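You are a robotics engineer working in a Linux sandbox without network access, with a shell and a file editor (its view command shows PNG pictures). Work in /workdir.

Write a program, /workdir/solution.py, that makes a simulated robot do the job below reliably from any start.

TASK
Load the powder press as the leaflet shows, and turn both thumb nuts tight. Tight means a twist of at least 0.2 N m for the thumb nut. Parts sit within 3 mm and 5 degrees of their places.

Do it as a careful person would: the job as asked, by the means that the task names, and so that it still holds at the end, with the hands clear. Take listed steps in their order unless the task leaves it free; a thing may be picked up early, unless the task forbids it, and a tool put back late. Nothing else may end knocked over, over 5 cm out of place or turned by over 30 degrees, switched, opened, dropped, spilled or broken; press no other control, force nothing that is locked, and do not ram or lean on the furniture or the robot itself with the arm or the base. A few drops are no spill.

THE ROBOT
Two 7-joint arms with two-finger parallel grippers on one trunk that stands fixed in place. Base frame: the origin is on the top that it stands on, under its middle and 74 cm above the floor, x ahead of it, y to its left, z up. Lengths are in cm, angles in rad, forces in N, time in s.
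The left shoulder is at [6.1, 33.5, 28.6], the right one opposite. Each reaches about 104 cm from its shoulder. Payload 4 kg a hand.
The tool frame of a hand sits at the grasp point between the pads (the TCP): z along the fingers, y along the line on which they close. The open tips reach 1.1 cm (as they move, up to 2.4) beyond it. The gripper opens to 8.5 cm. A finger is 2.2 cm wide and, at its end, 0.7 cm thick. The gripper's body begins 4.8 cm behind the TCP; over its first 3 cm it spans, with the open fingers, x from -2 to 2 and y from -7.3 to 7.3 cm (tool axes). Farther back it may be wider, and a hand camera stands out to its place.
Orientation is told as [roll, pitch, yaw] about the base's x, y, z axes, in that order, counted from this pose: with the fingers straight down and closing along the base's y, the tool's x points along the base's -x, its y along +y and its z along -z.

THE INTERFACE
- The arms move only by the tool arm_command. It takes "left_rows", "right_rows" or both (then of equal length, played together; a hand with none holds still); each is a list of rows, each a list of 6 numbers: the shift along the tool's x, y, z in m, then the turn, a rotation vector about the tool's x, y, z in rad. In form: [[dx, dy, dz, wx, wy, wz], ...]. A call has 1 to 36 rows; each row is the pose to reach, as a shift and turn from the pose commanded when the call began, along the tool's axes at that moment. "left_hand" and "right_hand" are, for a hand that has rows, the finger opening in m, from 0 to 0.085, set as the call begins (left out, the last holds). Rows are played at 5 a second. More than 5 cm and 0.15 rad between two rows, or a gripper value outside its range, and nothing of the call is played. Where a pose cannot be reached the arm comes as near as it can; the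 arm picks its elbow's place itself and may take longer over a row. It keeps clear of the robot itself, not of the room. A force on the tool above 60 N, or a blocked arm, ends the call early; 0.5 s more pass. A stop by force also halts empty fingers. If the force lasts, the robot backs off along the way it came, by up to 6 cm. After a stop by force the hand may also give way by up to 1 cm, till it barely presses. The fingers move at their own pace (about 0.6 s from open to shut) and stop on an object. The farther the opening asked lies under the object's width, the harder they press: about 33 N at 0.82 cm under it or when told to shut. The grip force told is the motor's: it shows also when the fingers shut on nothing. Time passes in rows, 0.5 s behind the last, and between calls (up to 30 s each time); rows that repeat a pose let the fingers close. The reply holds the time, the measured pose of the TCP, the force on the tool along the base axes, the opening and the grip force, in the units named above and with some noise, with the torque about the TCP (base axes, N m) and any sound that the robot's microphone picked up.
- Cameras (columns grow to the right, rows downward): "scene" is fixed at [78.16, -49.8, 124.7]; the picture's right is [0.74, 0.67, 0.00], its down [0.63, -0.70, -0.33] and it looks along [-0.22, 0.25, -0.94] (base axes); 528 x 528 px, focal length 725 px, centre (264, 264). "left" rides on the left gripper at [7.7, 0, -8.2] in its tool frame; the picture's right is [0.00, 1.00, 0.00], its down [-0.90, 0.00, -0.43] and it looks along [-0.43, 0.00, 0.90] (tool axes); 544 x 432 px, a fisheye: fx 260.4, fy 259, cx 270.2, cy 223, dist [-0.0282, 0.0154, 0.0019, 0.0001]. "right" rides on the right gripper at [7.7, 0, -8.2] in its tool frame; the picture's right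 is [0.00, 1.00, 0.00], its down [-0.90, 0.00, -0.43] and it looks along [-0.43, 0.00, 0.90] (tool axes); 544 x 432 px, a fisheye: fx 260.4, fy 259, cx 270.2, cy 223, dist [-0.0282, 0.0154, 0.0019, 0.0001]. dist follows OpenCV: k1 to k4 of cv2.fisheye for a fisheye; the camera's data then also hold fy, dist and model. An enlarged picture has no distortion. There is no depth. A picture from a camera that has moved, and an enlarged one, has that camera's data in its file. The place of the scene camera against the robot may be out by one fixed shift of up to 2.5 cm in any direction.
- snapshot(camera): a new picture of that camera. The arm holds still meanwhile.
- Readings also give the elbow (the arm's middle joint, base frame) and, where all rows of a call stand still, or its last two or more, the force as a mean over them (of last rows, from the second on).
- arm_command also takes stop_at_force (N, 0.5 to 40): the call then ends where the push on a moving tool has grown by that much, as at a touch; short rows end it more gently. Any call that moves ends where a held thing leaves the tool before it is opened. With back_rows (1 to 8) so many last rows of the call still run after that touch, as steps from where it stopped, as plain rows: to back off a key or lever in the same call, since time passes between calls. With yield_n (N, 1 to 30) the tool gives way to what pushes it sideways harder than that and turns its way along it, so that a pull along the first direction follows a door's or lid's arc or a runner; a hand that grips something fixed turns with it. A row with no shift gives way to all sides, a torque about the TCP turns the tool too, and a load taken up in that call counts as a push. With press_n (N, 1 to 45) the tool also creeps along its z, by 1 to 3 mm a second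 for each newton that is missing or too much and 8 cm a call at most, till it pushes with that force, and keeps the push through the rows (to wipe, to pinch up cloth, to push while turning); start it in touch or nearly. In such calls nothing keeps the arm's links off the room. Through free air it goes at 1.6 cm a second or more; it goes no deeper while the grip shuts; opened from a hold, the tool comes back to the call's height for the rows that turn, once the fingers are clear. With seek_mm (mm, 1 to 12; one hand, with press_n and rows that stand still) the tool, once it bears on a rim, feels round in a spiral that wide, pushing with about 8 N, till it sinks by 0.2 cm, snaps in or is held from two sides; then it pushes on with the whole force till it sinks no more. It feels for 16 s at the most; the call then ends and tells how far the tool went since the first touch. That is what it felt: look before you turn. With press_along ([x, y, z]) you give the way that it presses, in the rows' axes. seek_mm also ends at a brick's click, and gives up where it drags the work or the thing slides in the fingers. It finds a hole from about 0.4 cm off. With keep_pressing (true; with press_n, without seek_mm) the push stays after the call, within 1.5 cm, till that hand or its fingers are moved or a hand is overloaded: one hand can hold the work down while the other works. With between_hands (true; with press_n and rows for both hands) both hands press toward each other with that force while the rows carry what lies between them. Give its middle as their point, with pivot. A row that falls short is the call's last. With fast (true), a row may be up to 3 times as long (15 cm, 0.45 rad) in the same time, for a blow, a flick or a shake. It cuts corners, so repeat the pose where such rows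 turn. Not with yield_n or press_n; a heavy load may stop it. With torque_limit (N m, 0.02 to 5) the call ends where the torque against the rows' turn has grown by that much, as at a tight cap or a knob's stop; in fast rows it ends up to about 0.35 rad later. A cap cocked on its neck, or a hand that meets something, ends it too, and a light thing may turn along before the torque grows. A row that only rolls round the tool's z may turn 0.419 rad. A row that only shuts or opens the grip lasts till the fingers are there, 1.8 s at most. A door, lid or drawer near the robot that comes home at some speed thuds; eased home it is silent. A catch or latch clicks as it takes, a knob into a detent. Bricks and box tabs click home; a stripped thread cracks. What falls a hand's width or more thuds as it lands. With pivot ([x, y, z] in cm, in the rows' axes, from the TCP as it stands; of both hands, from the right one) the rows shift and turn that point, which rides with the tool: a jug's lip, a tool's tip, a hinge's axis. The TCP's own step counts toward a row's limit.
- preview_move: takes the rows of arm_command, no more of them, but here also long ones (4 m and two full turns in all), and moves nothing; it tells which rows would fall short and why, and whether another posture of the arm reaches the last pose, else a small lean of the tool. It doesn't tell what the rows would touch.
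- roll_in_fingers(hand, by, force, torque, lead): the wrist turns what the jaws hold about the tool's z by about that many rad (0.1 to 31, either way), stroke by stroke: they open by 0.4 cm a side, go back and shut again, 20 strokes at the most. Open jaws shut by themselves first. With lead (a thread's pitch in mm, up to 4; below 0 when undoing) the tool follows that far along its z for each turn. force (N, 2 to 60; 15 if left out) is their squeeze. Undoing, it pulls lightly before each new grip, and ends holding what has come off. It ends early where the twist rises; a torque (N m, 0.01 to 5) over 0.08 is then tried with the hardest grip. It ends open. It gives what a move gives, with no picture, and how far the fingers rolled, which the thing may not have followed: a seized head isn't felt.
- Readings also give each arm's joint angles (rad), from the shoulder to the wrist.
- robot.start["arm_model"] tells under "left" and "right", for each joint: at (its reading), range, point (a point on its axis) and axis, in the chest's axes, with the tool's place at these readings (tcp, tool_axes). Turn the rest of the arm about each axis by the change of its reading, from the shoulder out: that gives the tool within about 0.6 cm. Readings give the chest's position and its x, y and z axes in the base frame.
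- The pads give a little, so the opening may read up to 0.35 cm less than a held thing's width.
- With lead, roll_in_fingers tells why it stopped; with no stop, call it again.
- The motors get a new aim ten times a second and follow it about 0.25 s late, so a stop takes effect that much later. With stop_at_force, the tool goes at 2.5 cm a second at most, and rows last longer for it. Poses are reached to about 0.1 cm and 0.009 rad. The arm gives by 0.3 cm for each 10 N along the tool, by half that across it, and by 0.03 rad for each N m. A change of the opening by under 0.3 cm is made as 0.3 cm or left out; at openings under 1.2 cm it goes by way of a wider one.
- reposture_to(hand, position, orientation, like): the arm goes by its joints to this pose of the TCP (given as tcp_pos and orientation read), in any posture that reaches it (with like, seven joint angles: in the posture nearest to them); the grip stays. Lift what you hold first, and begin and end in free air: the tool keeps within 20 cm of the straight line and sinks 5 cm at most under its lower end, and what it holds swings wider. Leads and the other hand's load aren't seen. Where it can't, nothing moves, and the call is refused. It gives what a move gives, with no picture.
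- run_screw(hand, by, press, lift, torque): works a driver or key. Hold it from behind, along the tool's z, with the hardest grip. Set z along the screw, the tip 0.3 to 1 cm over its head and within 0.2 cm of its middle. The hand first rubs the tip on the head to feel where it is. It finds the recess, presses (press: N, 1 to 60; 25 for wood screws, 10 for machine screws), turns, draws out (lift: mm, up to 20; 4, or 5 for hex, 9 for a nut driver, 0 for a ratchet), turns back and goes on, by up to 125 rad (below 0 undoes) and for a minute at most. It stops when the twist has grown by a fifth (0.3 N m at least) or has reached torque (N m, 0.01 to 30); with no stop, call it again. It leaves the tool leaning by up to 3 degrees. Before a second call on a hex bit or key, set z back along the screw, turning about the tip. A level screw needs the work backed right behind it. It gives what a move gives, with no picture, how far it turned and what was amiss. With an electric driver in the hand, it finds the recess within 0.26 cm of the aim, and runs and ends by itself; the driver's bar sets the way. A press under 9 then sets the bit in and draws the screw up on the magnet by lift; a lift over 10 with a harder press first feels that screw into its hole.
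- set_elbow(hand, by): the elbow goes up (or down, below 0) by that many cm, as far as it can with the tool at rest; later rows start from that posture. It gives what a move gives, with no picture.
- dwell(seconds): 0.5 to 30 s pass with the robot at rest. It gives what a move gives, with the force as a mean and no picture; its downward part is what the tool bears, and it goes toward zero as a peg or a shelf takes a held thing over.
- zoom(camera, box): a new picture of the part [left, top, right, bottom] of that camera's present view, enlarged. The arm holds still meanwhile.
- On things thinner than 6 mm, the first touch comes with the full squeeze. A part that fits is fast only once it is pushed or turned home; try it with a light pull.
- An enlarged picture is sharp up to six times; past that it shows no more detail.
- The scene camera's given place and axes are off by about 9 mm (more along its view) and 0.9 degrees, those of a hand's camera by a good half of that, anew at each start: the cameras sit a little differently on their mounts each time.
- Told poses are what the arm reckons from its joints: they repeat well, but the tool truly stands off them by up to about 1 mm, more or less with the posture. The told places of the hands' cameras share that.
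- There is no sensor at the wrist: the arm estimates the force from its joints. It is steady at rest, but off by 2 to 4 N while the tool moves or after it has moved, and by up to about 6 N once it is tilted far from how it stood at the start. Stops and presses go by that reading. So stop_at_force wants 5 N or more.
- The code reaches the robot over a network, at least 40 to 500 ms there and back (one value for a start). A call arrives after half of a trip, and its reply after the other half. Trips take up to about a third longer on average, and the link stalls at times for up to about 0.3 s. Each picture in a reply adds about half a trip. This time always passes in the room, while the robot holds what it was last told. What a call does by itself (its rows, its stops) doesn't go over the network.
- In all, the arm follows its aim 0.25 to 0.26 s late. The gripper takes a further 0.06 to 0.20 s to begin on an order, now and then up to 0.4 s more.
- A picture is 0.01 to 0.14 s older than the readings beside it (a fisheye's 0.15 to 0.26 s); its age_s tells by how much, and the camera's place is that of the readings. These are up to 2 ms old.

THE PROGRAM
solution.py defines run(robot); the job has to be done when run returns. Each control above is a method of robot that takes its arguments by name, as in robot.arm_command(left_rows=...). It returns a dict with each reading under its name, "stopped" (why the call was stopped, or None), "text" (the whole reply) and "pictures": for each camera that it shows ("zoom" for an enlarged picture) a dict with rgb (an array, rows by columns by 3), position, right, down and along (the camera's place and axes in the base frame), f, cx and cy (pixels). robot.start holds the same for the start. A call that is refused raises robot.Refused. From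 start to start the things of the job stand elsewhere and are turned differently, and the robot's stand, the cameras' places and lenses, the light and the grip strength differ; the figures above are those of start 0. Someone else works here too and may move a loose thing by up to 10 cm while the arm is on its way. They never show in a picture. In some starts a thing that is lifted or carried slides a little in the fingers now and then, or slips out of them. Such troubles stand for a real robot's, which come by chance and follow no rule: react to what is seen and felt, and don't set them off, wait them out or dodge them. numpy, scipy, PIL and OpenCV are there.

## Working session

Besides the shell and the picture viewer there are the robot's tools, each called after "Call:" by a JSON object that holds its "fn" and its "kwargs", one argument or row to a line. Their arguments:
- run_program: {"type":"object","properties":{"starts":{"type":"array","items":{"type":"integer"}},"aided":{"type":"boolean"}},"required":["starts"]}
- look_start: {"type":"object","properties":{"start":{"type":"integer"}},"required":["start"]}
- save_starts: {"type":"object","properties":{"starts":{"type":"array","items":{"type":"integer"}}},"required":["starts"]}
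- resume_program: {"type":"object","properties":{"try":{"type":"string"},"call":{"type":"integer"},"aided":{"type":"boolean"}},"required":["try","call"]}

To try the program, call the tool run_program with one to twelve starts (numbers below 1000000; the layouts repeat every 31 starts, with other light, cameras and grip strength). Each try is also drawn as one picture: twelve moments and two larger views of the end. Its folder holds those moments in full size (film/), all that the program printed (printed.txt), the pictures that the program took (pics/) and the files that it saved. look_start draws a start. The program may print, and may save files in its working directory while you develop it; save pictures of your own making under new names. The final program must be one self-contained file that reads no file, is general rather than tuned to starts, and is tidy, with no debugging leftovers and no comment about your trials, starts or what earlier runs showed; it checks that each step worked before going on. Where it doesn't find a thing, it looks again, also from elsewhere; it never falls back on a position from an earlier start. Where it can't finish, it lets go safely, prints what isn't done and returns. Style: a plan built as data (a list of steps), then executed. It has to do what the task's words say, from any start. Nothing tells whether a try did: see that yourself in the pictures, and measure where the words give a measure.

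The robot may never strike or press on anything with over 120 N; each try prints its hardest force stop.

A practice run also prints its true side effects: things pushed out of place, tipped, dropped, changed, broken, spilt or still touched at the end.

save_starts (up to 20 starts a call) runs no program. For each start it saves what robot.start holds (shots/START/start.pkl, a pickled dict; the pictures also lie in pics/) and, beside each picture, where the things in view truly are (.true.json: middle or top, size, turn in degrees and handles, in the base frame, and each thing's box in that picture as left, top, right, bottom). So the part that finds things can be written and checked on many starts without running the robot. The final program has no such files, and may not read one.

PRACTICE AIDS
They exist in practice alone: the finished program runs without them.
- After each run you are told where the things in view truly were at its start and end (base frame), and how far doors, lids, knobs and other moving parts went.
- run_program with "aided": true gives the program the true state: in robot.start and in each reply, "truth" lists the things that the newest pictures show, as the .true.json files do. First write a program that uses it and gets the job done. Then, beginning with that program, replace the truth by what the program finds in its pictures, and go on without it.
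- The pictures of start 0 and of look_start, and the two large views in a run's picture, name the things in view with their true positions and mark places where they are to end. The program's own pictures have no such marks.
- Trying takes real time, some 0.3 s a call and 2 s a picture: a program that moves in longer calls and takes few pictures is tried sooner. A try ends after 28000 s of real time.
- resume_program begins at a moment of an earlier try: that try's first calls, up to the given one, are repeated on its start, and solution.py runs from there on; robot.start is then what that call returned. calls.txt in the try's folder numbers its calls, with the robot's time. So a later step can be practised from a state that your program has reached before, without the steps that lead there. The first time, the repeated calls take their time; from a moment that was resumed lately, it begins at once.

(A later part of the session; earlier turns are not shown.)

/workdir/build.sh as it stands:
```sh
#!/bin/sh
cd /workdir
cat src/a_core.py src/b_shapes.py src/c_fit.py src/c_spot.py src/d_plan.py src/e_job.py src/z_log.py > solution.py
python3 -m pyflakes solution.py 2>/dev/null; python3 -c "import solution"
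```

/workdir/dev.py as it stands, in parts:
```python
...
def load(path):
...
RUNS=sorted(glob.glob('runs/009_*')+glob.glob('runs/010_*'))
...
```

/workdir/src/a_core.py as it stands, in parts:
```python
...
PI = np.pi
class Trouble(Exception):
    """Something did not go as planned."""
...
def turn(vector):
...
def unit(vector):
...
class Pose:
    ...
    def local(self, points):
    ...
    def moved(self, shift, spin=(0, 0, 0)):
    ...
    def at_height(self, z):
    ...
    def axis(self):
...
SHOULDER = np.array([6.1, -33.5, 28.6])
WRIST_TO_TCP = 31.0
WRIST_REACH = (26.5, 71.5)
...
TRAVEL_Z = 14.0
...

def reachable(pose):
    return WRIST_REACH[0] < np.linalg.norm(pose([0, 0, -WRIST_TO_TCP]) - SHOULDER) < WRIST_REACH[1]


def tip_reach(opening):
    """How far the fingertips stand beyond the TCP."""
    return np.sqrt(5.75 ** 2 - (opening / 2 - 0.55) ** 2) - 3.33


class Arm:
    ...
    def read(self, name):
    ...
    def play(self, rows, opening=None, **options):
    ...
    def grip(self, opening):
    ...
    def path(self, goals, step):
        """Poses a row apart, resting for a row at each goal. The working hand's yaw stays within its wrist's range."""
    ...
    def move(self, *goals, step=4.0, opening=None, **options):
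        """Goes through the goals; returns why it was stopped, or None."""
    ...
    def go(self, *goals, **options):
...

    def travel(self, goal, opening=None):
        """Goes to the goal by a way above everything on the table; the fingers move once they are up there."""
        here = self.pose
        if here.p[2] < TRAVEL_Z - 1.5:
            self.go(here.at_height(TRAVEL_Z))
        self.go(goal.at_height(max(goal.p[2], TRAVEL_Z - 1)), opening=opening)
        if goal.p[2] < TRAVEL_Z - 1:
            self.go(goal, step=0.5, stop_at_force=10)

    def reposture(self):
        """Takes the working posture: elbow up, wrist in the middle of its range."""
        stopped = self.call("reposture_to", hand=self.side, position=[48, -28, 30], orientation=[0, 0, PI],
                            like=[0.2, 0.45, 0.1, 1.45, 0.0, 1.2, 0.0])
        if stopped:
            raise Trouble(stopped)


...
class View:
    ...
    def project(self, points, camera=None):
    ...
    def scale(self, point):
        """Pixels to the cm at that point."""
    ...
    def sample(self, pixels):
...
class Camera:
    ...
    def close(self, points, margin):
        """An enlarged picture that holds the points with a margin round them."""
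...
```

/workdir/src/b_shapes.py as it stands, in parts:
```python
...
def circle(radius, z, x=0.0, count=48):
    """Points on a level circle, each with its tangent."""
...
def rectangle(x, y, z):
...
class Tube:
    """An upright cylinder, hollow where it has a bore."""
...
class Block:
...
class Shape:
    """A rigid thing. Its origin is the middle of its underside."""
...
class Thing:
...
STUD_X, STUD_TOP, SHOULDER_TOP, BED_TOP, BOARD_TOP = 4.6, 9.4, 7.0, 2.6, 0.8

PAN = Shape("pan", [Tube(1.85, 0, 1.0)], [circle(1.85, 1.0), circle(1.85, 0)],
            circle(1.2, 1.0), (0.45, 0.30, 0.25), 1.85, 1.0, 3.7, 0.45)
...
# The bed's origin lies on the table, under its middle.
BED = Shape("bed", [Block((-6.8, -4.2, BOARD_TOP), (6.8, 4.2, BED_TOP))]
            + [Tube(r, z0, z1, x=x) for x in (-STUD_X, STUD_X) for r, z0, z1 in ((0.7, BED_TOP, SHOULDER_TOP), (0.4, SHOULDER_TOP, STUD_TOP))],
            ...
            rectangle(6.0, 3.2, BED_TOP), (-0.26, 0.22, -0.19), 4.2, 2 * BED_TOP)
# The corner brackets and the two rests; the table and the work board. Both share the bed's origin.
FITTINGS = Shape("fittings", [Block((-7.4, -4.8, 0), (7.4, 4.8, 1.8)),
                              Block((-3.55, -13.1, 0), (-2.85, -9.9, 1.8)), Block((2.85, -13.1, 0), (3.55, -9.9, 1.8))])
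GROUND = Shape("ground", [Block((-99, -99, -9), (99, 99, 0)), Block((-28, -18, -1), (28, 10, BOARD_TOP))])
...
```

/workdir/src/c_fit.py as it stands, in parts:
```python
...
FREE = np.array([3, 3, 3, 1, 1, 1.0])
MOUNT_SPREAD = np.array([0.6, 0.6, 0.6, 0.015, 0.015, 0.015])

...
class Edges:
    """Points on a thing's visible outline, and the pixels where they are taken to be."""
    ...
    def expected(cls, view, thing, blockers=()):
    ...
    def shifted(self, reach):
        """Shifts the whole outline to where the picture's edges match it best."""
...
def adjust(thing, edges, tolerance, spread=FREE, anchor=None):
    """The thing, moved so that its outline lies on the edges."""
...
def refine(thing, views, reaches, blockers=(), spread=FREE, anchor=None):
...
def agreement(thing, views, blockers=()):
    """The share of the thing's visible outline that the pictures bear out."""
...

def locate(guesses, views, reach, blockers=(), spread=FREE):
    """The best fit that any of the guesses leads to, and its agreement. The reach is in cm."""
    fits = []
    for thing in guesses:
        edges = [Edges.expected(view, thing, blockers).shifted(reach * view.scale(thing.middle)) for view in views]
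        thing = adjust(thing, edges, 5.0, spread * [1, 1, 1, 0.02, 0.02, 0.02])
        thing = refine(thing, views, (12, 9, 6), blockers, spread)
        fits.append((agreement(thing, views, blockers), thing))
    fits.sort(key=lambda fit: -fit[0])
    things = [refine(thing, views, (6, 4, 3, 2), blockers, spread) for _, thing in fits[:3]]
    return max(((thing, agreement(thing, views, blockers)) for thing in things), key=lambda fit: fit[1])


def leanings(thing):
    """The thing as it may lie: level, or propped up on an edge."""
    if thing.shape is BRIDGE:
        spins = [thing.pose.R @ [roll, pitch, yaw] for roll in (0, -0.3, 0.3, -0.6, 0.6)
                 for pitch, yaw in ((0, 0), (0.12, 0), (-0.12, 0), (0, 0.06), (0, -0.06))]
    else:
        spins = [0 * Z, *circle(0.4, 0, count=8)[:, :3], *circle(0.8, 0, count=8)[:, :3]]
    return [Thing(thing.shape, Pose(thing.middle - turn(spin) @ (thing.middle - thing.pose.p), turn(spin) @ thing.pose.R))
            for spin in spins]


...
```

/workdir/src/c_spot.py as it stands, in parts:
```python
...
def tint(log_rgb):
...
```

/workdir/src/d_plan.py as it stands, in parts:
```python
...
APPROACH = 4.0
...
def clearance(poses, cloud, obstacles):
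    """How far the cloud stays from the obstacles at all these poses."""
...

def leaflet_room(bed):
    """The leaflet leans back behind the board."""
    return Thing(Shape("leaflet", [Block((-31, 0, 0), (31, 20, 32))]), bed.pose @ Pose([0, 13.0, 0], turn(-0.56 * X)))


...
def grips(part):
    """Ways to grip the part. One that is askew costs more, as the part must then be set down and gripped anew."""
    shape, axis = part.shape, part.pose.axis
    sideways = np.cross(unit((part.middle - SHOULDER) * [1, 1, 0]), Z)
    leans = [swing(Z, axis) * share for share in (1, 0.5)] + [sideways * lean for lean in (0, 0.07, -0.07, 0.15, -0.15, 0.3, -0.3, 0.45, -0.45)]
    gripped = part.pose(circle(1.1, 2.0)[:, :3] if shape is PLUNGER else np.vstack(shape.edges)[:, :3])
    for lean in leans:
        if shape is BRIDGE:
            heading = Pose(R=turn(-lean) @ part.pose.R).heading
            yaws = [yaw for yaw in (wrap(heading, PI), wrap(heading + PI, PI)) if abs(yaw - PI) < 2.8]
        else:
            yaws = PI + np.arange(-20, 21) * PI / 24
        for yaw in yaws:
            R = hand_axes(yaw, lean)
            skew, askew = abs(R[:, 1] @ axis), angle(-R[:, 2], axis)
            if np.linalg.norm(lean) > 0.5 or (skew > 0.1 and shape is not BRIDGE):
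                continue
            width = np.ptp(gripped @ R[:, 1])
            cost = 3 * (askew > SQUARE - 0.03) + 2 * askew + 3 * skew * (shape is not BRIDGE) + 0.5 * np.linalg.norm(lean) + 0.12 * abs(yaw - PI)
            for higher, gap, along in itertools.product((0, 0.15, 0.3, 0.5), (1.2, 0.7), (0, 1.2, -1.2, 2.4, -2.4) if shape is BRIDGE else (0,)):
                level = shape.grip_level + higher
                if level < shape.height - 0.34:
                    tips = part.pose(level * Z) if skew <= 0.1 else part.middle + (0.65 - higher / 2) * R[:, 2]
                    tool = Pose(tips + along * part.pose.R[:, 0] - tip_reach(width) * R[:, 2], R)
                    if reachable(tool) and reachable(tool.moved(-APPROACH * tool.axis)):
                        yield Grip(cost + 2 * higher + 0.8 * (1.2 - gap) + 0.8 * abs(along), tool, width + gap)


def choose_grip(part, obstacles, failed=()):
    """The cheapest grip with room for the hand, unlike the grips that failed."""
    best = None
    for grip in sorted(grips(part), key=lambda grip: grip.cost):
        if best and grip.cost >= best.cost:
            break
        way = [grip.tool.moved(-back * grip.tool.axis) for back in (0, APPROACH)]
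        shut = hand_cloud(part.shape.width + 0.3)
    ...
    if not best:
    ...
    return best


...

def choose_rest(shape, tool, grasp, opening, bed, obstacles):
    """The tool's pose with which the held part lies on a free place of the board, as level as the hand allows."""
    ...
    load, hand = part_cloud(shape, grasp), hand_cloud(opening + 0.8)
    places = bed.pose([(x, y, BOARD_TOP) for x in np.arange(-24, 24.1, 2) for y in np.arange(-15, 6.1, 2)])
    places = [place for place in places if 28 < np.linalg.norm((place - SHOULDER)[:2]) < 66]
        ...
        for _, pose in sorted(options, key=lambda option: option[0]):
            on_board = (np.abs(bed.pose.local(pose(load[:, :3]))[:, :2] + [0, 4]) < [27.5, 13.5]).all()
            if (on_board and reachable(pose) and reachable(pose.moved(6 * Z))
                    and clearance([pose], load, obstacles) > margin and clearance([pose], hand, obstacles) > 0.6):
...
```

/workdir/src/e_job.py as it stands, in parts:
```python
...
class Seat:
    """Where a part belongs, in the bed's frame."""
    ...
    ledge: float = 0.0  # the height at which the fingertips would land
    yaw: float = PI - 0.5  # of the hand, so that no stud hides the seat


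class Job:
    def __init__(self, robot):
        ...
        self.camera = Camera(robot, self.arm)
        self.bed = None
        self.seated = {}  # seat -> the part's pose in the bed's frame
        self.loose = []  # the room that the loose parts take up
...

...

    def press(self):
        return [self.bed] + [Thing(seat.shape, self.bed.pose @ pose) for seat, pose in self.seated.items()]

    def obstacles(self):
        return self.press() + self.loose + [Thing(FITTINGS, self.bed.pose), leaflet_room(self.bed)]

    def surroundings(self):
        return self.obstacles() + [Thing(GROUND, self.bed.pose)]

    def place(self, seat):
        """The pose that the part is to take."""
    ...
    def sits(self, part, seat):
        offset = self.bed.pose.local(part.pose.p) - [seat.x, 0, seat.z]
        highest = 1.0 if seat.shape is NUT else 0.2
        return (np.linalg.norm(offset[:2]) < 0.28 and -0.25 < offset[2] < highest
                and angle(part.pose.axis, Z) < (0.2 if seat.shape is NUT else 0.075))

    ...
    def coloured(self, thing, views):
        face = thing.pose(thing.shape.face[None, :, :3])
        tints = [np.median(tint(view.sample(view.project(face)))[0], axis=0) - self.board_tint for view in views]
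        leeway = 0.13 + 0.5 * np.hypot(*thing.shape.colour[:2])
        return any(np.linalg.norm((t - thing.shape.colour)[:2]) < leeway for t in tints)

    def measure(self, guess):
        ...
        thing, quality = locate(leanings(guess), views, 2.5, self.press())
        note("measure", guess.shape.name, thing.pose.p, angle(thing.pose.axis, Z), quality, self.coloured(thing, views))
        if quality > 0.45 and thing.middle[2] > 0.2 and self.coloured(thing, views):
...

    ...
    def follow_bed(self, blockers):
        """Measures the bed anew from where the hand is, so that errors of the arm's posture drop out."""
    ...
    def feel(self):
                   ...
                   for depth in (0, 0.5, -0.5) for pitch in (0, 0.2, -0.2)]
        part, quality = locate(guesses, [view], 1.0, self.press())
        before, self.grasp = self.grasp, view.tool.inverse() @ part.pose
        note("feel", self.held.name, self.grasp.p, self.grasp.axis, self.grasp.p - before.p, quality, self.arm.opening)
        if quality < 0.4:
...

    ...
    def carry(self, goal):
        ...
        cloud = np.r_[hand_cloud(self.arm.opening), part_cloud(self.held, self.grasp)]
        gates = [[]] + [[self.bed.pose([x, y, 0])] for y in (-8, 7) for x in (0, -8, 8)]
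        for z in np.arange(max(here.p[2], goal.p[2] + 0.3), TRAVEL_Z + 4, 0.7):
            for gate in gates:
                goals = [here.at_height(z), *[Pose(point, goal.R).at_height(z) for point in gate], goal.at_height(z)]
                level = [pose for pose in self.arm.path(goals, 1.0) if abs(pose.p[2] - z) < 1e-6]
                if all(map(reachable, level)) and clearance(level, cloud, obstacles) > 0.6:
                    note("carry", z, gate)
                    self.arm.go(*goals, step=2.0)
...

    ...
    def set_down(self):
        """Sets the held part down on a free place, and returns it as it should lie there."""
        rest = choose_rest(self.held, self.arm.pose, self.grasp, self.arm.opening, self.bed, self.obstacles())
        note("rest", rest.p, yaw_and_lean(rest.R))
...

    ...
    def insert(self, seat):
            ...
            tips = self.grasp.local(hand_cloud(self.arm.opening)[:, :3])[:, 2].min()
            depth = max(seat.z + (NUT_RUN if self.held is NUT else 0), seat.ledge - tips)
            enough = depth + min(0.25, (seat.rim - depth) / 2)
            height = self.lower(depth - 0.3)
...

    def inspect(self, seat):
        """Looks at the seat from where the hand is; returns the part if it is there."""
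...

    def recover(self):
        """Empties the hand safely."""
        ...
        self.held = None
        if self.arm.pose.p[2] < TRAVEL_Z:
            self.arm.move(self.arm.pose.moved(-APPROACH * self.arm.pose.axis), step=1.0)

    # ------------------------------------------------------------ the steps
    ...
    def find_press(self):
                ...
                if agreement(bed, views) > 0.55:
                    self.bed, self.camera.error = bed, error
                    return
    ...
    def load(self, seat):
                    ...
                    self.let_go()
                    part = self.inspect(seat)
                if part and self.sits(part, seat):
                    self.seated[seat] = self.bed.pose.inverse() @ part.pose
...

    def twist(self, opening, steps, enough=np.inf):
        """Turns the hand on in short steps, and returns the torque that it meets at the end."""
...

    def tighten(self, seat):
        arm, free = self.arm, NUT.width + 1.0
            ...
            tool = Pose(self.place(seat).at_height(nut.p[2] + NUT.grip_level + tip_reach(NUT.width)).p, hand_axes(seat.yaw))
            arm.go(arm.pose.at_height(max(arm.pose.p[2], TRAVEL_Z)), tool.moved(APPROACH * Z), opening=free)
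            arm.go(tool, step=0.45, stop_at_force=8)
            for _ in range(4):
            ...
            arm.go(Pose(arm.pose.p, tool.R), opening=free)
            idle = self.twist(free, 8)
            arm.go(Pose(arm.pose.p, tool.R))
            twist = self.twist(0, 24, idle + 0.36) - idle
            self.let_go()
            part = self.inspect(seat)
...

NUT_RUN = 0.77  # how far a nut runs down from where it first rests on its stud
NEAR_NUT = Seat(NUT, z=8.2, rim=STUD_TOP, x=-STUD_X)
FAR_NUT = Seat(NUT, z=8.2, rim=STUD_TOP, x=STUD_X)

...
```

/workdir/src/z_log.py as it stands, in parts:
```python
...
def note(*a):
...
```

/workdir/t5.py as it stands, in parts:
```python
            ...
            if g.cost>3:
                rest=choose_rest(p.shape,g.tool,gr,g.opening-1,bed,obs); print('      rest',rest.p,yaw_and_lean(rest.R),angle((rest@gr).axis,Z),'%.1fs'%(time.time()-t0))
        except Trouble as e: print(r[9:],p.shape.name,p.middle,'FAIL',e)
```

View /workdir/pics/m1.png

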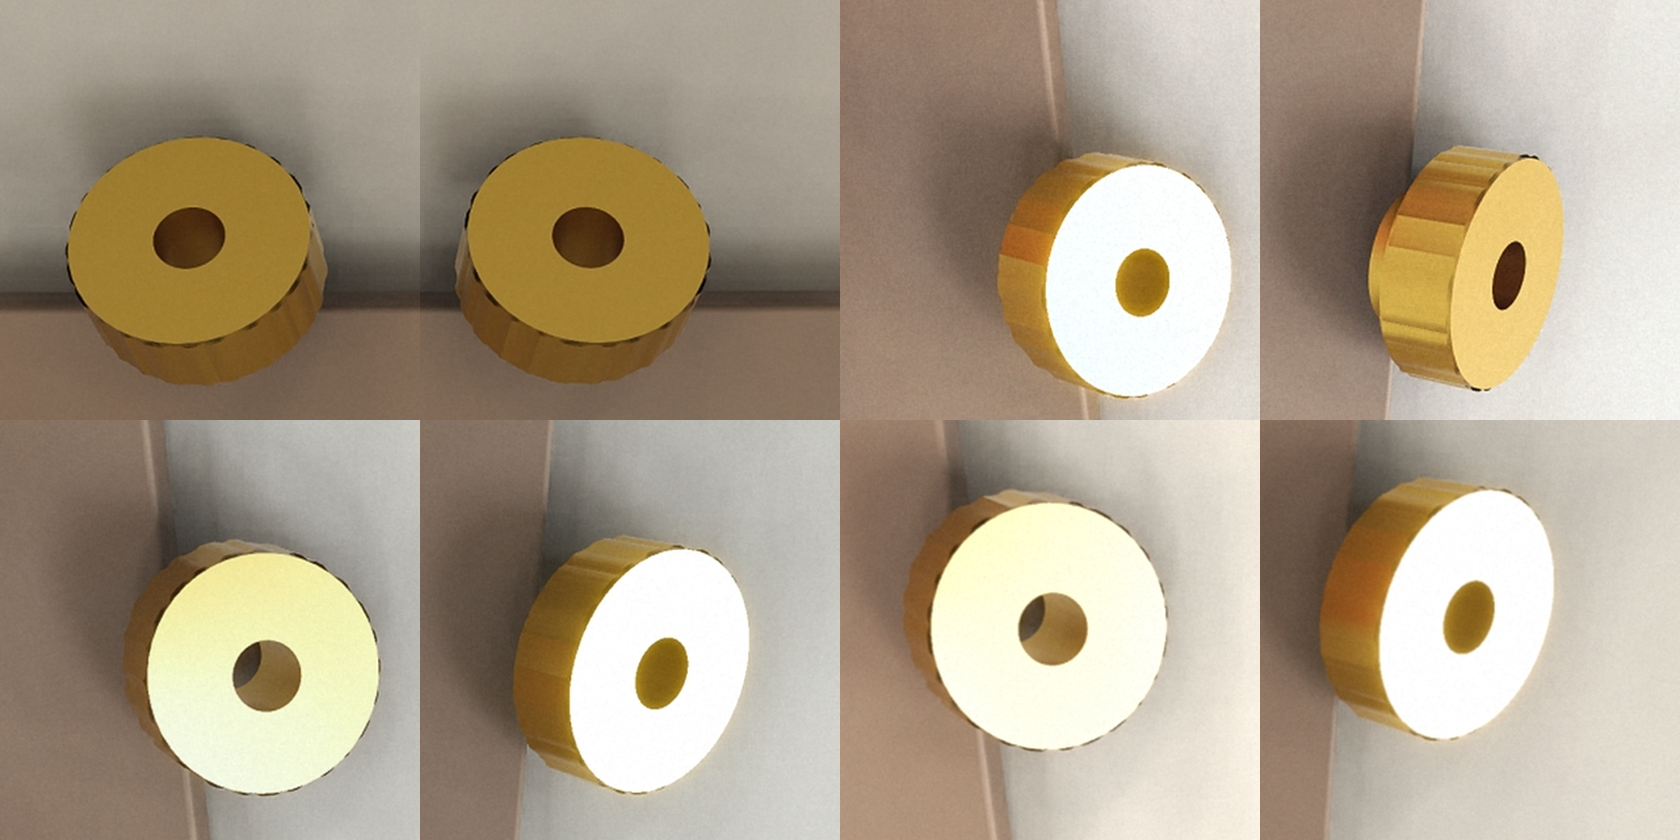

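```bash
cd /workdir; python3 - <<'E'
from dev import *
for r in RUNS[:12]+['runs/011_start0']:
    L=load(r); t=np.array([o['right_ft_torque'][2] for n,a,o in L if n=='arm_command' and 'right_rows' in a][:150]); print(r[9:],len(t),t.mean().round(3),t.std().round(3),end=' | ')
E
python3 - <<'E'
import re
s=open('src/b_shapes.py').read()
a=s.index('PAN = Shape('); b=s.index('PARTS = ')
s=s[:a]+'''PAN = Shape("pan", [Tube(1.85, 0, 1.0)], [circle(1.855, 1.0), circle(1.78, 1.0), circle(1.85, 0.08)],
            circle(1.2, 1.0), (0.45, 0.30, 0.25), 1.85, 1.0, 3.7, 0.45)
RING = Shape("ring", [Tube(2.5, 0, 2.0, 1.9)],
             [circle(2.48, 1.99), circle(2.01, 2.0), circle(1.9, 1.89), circle(2.5, 0.05), circle(1.9, 0.1)],
             circle(2.25, 2.0), (-0.12, 0.10, -0.4), 2.5, 2.0, 5.0, 0.6)
TILE = Shape("tile", [Tube(1.8, 0.1, 1.1)], [circle(1.8, 1.1), circle(1.7, 1.2), circle(1.8, 0.11)],
             circle(1.2, 1.2), (-0.95, 0.10, 0.15), 1.8, 1.2, 3.6, 0.7)
PLUNGER = Shape("plunger", [Tube(1.8, 0.1, 0.86), Tube(1.1, 0.8, 2.37)],
                [circle(1.79, 0.86), circle(1.8, 0.1), circle(1.08, 2.37), circle(1.1, 0.9, count=24)],
                circle(0.7, 2.4), (-0.18, 0.12, 0.5), 1.8, 2.4, 2.2, 1.3)
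BRIDGE = Shape("bridge", [Block((-6.2, -1.3, 0), (6.2, 1.3, 1.2))],
               [rectangle(6.165, 1.275, 1.2), rectangle(6.2, 1.3, 0.03), circle(0.475, 1.2, STUD_X), circle(0.475, 1.2, -STUD_X)],
               rectangle(3.5, 0.6, 1.2), (0.56, 0.06, -0.07), 1.3, 1.2, 2.6, 0.25)
NUT = Shape("nut", [Tube(1.5, 0.5, 1.5), Tube(1.0, 0, 0.5)],
            [circle(1.46, 1.5), circle(0.433, 1.5, count=36), circle(1.49, 0.5), circle(1.0, 0, count=16)],
            circle(1.0, 1.5), (0.03, -0.52, -0.1), 1.5, 1.5, 3.0, 0.45)
'''+s[b:]
open('src/b_shapes.py','w').write(s)

s=open('src/c_fit.py').read()
a=s.index('def locate('); b=s.index('def leanings(')
s=s[:a]+'''def polish(thing, views, blockers=(), spread=FREE):
    """Nudges a fit off neighbouring edges that may have caught it. Returns the best fit and its agreement."""
    camera, top = views[0].camera, thing.pose(thing.shape.height * Z)
    nudges = [(0.25 * unit(top - camera.p), 0 * Z)] + [(0.07 * axis, 0 * Z) for axis in camera.R.T[:2]]
    nudges += [(0 * Z, 0.05 * axis) for axis in thing.pose.R.T[:2]]
    best = thing, agreement(thing, views, blockers)
    for (shift, spin), sign in itertools.product(2 * nudges, (1, -1)):
        if best[1] > 0.9:
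            break
        shift, spin = sign * shift * (spread[:3] > 0.1), sign * spin * (spread[3:] > 0.1)
        pose = best[0].pose
        nudged = Thing(thing.shape, Pose(top + shift + turn(spin) @ (pose.p - top), turn(spin) @ pose.R))
        nudged = refine(nudged, views, (4, 3, 2), blockers, spread)
        best = max(best, (nudged, agreement(nudged, views, blockers)), key=lambda fit: fit[1])
    return best


def locate(guesses, views, reach, blockers=(), spread=FREE):
    """The best fit that any of the guesses leads to, and its agreement. The reach is in cm."""
    fits = []
    for thing in guesses:
        edges = [Edges.expected(view, thing, blockers).shifted(reach * view.scale(thing.middle)) for view in views]
        thing = adjust(thing, edges, 5.0, spread * [1, 1, 1, 0.02, 0.02, 0.02])
        thing = refine(thing, views, (10, 7, 5, 3), blockers, spread)
        fits.append((thing, agreement(thing, views, blockers)))
    thing = max(fits, key=lambda fit: fit[1])[0]
    return polish(refine(thing, views, (3, 2), blockers, spread), views, blockers, spread)


def plainest(expected, others, views, reach, blockers):
    """The thing at its expected height and lean, unless the pictures speak clearly for another pose."""
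    plain = locate([expected], views, reach, blockers, SLIDING)
    if plain[1] > 0.88:
        return plain
    free = locate([plain[0], *others], views, reach, blockers)
    return free if free[1] > plain[1] + 0.08 else plain


'''+s[b:]
s=s.replace("MOUNT_SPREAD =","SLIDING = np.array([3, 3, 1e-4, 1e-5, 1e-5, 1])\nMOUNT_SPREAD =")
open('src/c_fit.py','w').write(s)
E
python3 t3.py | tail -22
```

```text
start20 31 0.025 0.057 | start22 31 0.009 0.082 | start25 31 0.002 0.085 | start26 31 0.033 0.06 | start4 31 -0.016 0.056 | start9 31 0.033 0.079 | start32 31 0.04 0.063 | start33 31 -0.01 0.086 | start36 31 -0.1 0.085 | start41 31 -0.067 0.092 | start42 31 -0.023 0.063 | start44 31 0.009 0.059 | start0 143 0.014 0.131 | start25 bridge [ 56.3 -26.6   2. ] [0.079 0.007 0.275] 31.0 31 0.79
start25 nut [ 75.1 -22.1   1.6] [-0.01  -0.037  0.08 ] 4.8 0 0.65
start9 tile [ 12.5 -15.8   0.6] [0.04  0.129 0.299] 2.7 0 0.71
start50 nut [ 68.9 -17.3   1.6] [-0.053 -0.062  0.088] 0.4 0 0.59
start52 ring [ 37.2 -26.5   1.8] [-0.002  0.041  0.031] 0.2 0 0.59
start52 nut [ 65.9 -27.3   1.6] [-0.075 -0.004 -0.193] 0.6 0 0.6
start60 plunger [ 72.1 -10.7   2. ] [0.051 0.004 0.248] 0.4 0 0.69
pan      [-0.001  0.014  0.052  0.363  0.925  0.53   0.052] [0.025 0.02  0.069 0.447 0.073 0.151 0.069] 0.7390228635414848
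tile     [-0.011  0.026  0.017  0.226  0.827  0.78   0.032] [0.05  0.034 0.079 0.69  0.109 0.122 0.08 ] 0.6116920235785497
ring     [0.004 0.026 0.05  0.191 0.829 1.097 0.05 ] [0.019 0.017 0.039 0.104 0.082 0.036 0.039] 0.5872970763980364
nut      [-0.007  0.001  0.008  0.47   0.86   0.813  0.058] [0.037 0.026 0.081 0.959 0.115 0.129 0.076] 0.5941205228404887
bridge   [-0.007 -0.005  0.091  0.449  0.895  1.433  0.087] [0.031 0.036 0.086 0.545 0.036 0.22  0.055] 0.787040109961884
plunger  [ 0.01  -0.001  0.052  0.312  0.807  0.937  0.061] [0.034 0.043 0.071 0.472 0.073 0.025 0.063] 0.62594507151097
```

```bash
cd /workdir; python3 - <<'E'
s=open('src/b_shapes.py').read()
a=s.index('BED = Shape('); b=s.index('# The corner brackets')
s=s[:a]+'''BED = Shape("bed", [Block((-6.8, -4.2, BOARD_TOP), (6.8, 4.2, 2.56))]
            + [Tube(r, z0, z1, x=x) for x in (-STUD_X, STUD_X) for r, z0, z1 in ((0.7, 2.56, 6.96), (0.4, 6.96, 9.36))],
            [rectangle(6.8, 4.2, 2.56), circle(1.9, 2.56)]
            + [circle(r, z, x, n) for x in (-STUD_X, STUD_X) for r, z, n in ((0.7, 6.96, 24), (0.32, 9.36, 16))],
            rectangle(6.0, 3.2, BED_TOP), (-0.26, 0.22, -0.19), 4.2, 2 * BED_TOP)
'''+s[b:]
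open('src/b_shapes.py','w').write(s)

s=open('src/a_core.py').read()
a=s.index('    def travel('); b=s.index('    def reposture(')
s=s[:a]+'''    def rise(self):
        """Draws the hand back along its fingers till it is above everything on the table."""
        if self.pose.p[2] < TRAVEL_Z - 1.5:
            self.move(drawn_back(self.pose), step=2.0)
        if self.pose.p[2] < TRAVEL_Z - 1.5:
            raise Trouble("the hand cannot rise")

    def travel(self, goal, opening=None):
        """Goes to the goal by a way above everything on the table; the fingers move once they are up there."""
        self.rise()
        self.go(drawn_back(goal), opening=opening)
        if goal.p[2] < TRAVEL_Z - 1:
            self.go(goal, step=0.5, stop_at_force=10)

'''+s[b:]
s=s.replace('''def tip_reach(opening):''','''def drawn_back(pose):
    """The pose moved back along the fingers to the height for travel."""
    return pose.moved(pose.axis * max(TRAVEL_Z - 1 - pose.p[2], 0) / pose.axis[2])


def tip_reach(opening):''')
open('src/a_core.py','w').write(s)

s=open('src/d_plan.py').read()
s=s.replace("reachable(tool.moved(-APPROACH * tool.axis))","reachable(drawn_back(tool))")
s=s.replace("for back in (0, APPROACH)]","for back in (0, 2, 4, 7)]")
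s=s.replace("def leaflet_room(bed):","def leaflet_room(frame):").replace("bed.pose @ Pose([0, 13.0, 0]","frame @ Pose([0, 13.0, 0]")
s=s.replace("opening, bed, obstacles):","opening, frame, obstacles):").replace("places = bed.pose([","places = frame([").replace("np.abs(bed.pose.local(","np.abs(frame.local(")
s=s.replace("reachable(pose.moved(6 * Z))","reachable(drawn_back(pose))")
open('src/d_plan.py','w').write(s)
s=open('t5.py').read()
s=s.replace("leaflet_room(bed)","leaflet_room(bed.pose)").replace("g.opening-1,bed,obs","g.opening-1,bed.pose,obs")
open('t5.py','w').write(s)

s=open('src/e_job.py').read()
def rep(a,b,n=1):
    global s
    assert s.count(a)>=1,a
    s=s.replace(a,b)
rep("        self.bed = None\n","        self.bed = self.frame = None  # the bed has some play in its brackets; the frame is that of the board\n")
rep('''    def press(self):
        return [self.bed] + [Thing(seat.shape, self.bed.pose @ pose) for seat, pose in self.seated.items()]
''','''    def press(self, without=None):
        return [self.bed] + [Thing(seat.shape, self.bed.pose @ pose) for seat, pose in self.seated.items() if seat is not without]
''')
rep("[Thing(FITTINGS, self.bed.pose), leaflet_room(self.bed)]","[Thing(FITTINGS, self.frame), leaflet_room(self.frame)]")
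rep("[Thing(GROUND, self.bed.pose)]","[Thing(GROUND, self.frame)]")
rep("self.arm.opening, self.bed, self.obstacles())","self.arm.opening, self.frame, self.obstacles())")
rep("self.bed, self.camera.error = bed, error","self.bed, self.frame, self.camera.error = bed, bed.pose, error")
rep('''        tints = [np.median(tint(view.sample(view.project(face)))[0], axis=0) - self.board_tint for view in views]
        leeway = 0.13 + 0.5 * np.hypot(*thing.shape.colour[:2])
        return any(np.linalg.norm((t - thing.shape.colour)[:2]) < leeway for t in tints)
''','''        colours = np.array([np.median(view.sample(view.project(face))[0], axis=0) for view in views])
        misfit = np.linalg.norm((tint(colours) - self.board_tint - thing.shape.colour)[:, :2], axis=1)
        glare = thing.shape is NUT and colours[:, 1].max() > np.log(250)
        return glare or misfit.min() < 0.13 + 0.5 * np.hypot(*thing.shape.colour[:2])
''')
rep('''        part, quality = locate(guesses, [view], 1.0, self.press())
''','''        part, quality = plainest(guess, guesses, [view], 1.0, self.press())
''')
rep('''        for z in np.arange(max(here.p[2], goal.p[2] + 0.3), TRAVEL_Z + 4, 0.7):
            for gate in gates:
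                goals = [here.at_height(z), *[Pose(point, goal.R).at_height(z) for point in gate], goal.at_height(z)]
                level = [pose for pose in self.arm.path(goals, 1.0) if abs(pose.p[2] - z) < 1e-6]
                if all(map(reachable, level)) and clearance(level, cloud, obstacles) > 0.6:
''','''        start = here
        for z in np.arange(max(here.p[2], goal.p[2] + 0.3), TRAVEL_Z + 4, 0.7):
            start = here.at_height(z) if reachable(here.at_height(z)) else start
            for gate in gates:
                goals = [start, *[Pose(point, goal.R).at_height(z) for point in gate], goal.at_height(z)]
                way = [pose for pose in self.arm.path(goals, 1.0) if pose.p[2] > start.p[2] - 1e-6]
                if all(reachable(pose, 1.0) for pose in way) and clearance(way, cloud, obstacles) > 0.6:
''')
rep("gates = [[]] + [[self.bed.pose([x, y, 0])] for y in (-8, 7) for x in (0, -8, 8)]","gates = [[]] + [[self.frame([x, y, 0])] for y in (-8, 7) for x in (0, -9, 9)]")
rep("enough = depth + min(0.25, (seat.rim - depth) / 2)","enough = depth + np.clip((seat.rim - depth) / 2, 0.15, 0.3)")
a=s.index('    def inspect('); b=s.index('    def recover(')
s=s[:a]+'''    def inspect(self, seat, above=0.0):
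        """Looks at the seat from where the hand is; returns the part if it is there."""
        self.follow_bed([Thing(seat.shape, self.place(seat).moved(above * Z))])
        guess = Thing(seat.shape, self.place(seat).moved(above * Z))
        view = self.camera.close(guess.span, seat.shape.radius + 1.3)
        others = [Thing(seat.shape, guess.pose.moved(z * Z)) for z in (0.4, 0.8)]
        part, quality = plainest(guess, others, [view], 0.8, self.press(without=seat))
        note("inspect", seat.shape.name, self.bed.pose.local(part.pose.p), part.pose.axis, quality, self.coloured(part, [view]), part.pose)
        return part if quality > 0.45 and self.coloured(part, [view]) else None

'''+s[b:]
rep("depth = max(seat.z + (NUT_RUN if self.held is NUT else 0), seat.ledge - tips)","depth = max(seat.z + seat.run, seat.ledge - tips)")
rep("                    part = self.inspect(seat)\n","                    part = self.inspect(seat, seat.run)\n")
rep("    yaw: float = PI - 0.5","    run: float = 0.0  # how far it has to be screwed down from where it first rests\n    yaw: float = PI - 0.5")
rep('''        highest = 1.0 if seat.shape is NUT else 0.2
        return (np.linalg.norm(offset[:2]) < 0.28 and -0.25 < offset[2] < highest
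''','''        return (np.linalg.norm(offset[:2]) < 0.28 and -0.25 < offset[2] < seat.run + 0.2
''')
rep('''NUT_RUN = 0.77  # how far a nut runs down from where it first rests on its stud
NEAR_NUT = Seat(NUT, z=8.2, rim=STUD_TOP, x=-STUD_X)
FAR_NUT = Seat(NUT, z=8.2, rim=STUD_TOP, x=STUD_X)''','''NEAR_NUT = Seat(NUT, z=8.2, rim=STUD_TOP, x=-STUD_X, run=0.77)
FAR_NUT = Seat(NUT, z=8.2, rim=STUD_TOP, x=STUD_X, run=0.77)''')
a=s.index('    def twist('); b=s.index('    def tighten(')
s=s[:a]+'''    def twist(self):
        """Turns the nut on with the hardest grip, till the twist is ample or the fingers have long been slipping.
        Returns the twist that the nut bears, as a mean, since single readings wander."""
        def torque_after(spin):
            self.arm.play([[0, 0, 0, 0, 0, spin]])
            return self.arm.read("ft_torque")[2]

        idle = np.mean([torque_after(spin) for spin in [0.14] * 6 + [-0.14] * 6])
        self.arm.grip(0)
        readings = []
        while len(readings) < 26 and (len(readings) < 6 or np.mean(readings[-6:]) < 0.42):
            readings.append(torque_after(0.05) - idle)
        note("twist", idle, np.array(readings))
        return np.mean(readings[-max(6, len(readings) // 2):])

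'''+s[b:]
rep('''            idle = self.twist(free, 8)
            arm.go(Pose(arm.pose.p, tool.R))
            twist = self.twist(0, 24, idle + 0.36) - idle
''','''            twist = self.twist()
''')
rep('''            arm.go(arm.pose.at_height(max(arm.pose.p[2], TRAVEL_Z)), tool.moved(APPROACH * Z), opening=free)
''','''            arm.travel(tool.moved(APPROACH * Z), opening=free)
''')
rep('''        if self.arm.pose.p[2] < TRAVEL_Z:
            self.arm.move(self.arm.pose.moved(-APPROACH * self.arm.pose.axis), step=1.0)
''','''        self.arm.move(drawn_back(self.arm.pose.moved(-3 * self.arm.pose.axis)), step=1.0)
''')
rep('quality, self.arm.opening)','quality, self.arm.opening, part.pose)')
rep('quality, self.coloured(thing, views))','quality, self.coloured(thing, views), thing.pose)')
open('src/e_job.py','w').write(s)
s=open('src/a_core.py').read()
rep('''def reachable(pose):
    return WRIST_REACH[0] < np.linalg.norm(pose([0, 0, -WRIST_TO_TCP]) - SHOULDER) < WRIST_REACH[1]''','''def reachable(pose, slack=0.0):
    return WRIST_REACH[0] - slack < np.linalg.norm(pose([0, 0, -WRIST_TO_TCP]) - SHOULDER) < WRIST_REACH[1] + slack''')
open('src/a_core.py','w').write(s)
E
./build.sh; python3 t2.py | head -3;  python3 t3.py | tail -6; python3 t5.py | grep -c rest; python3 t5.py | grep FAIL
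```

```text
start20 [ 0.029 -0.048 -0.   ] [-0.001  0.    -0.   ] [-0.051  0.195 -0.01 ] [0.012 0.001 0.014] [0.88 0.92 0.81 0.9  0.86 0.86 0.84] 2.3
start22 [-0.044 -0.044 -0.   ] [-0.001 -0.    -0.001] [ 0.612 -0.302 -0.28 ] [-0.005 -0.011  0.003] [0.88 0.93 0.89 0.91 0.89 0.88 0.87] 1.4
start25 [ 0.062  0.013 -0.   ] [-0.002  0.001 -0.006] [ 0.613 -0.217 -0.199] [0.002 0.003 0.012] [0.88 0.9  0.57 0.73 0.87 0.86 0.83] 2.5
pan      [-0.001  0.014  0.013  0.355  0.923  0.578  0.013] [0.025 0.019 0.069 0.459 0.074 0.134 0.069] 0.7369335468166447
tile     [-0.011  0.027 -0.01   0.213  0.824  0.806  0.001] [0.048 0.034 0.076 1.049 0.108 0.135 0.075] 0.6166495702362751
ring     [0.003 0.026 0.01  0.193 0.828 1.159 0.01 ] [0.019 0.017 0.038 0.119 0.083 0.063 0.038] 0.5864494185131917
nut      [-0.004  0.001 -0.035  0.53   0.86   0.829  0.013] [0.037 0.026 0.079 0.664 0.112 0.139 0.074] 0.5987272745378018
bridge   [-0.007 -0.005  0.052  0.453  0.895  1.488  0.049] [0.031 0.036 0.086 0.542 0.037 0.247 0.055] 0.7835698453453321
plunger  [0.009 0.    0.012 0.292 0.806 0.971 0.023] [0.031 0.043 0.071 0.438 0.073 0.047 0.062] 0.6282880935214172
19
```

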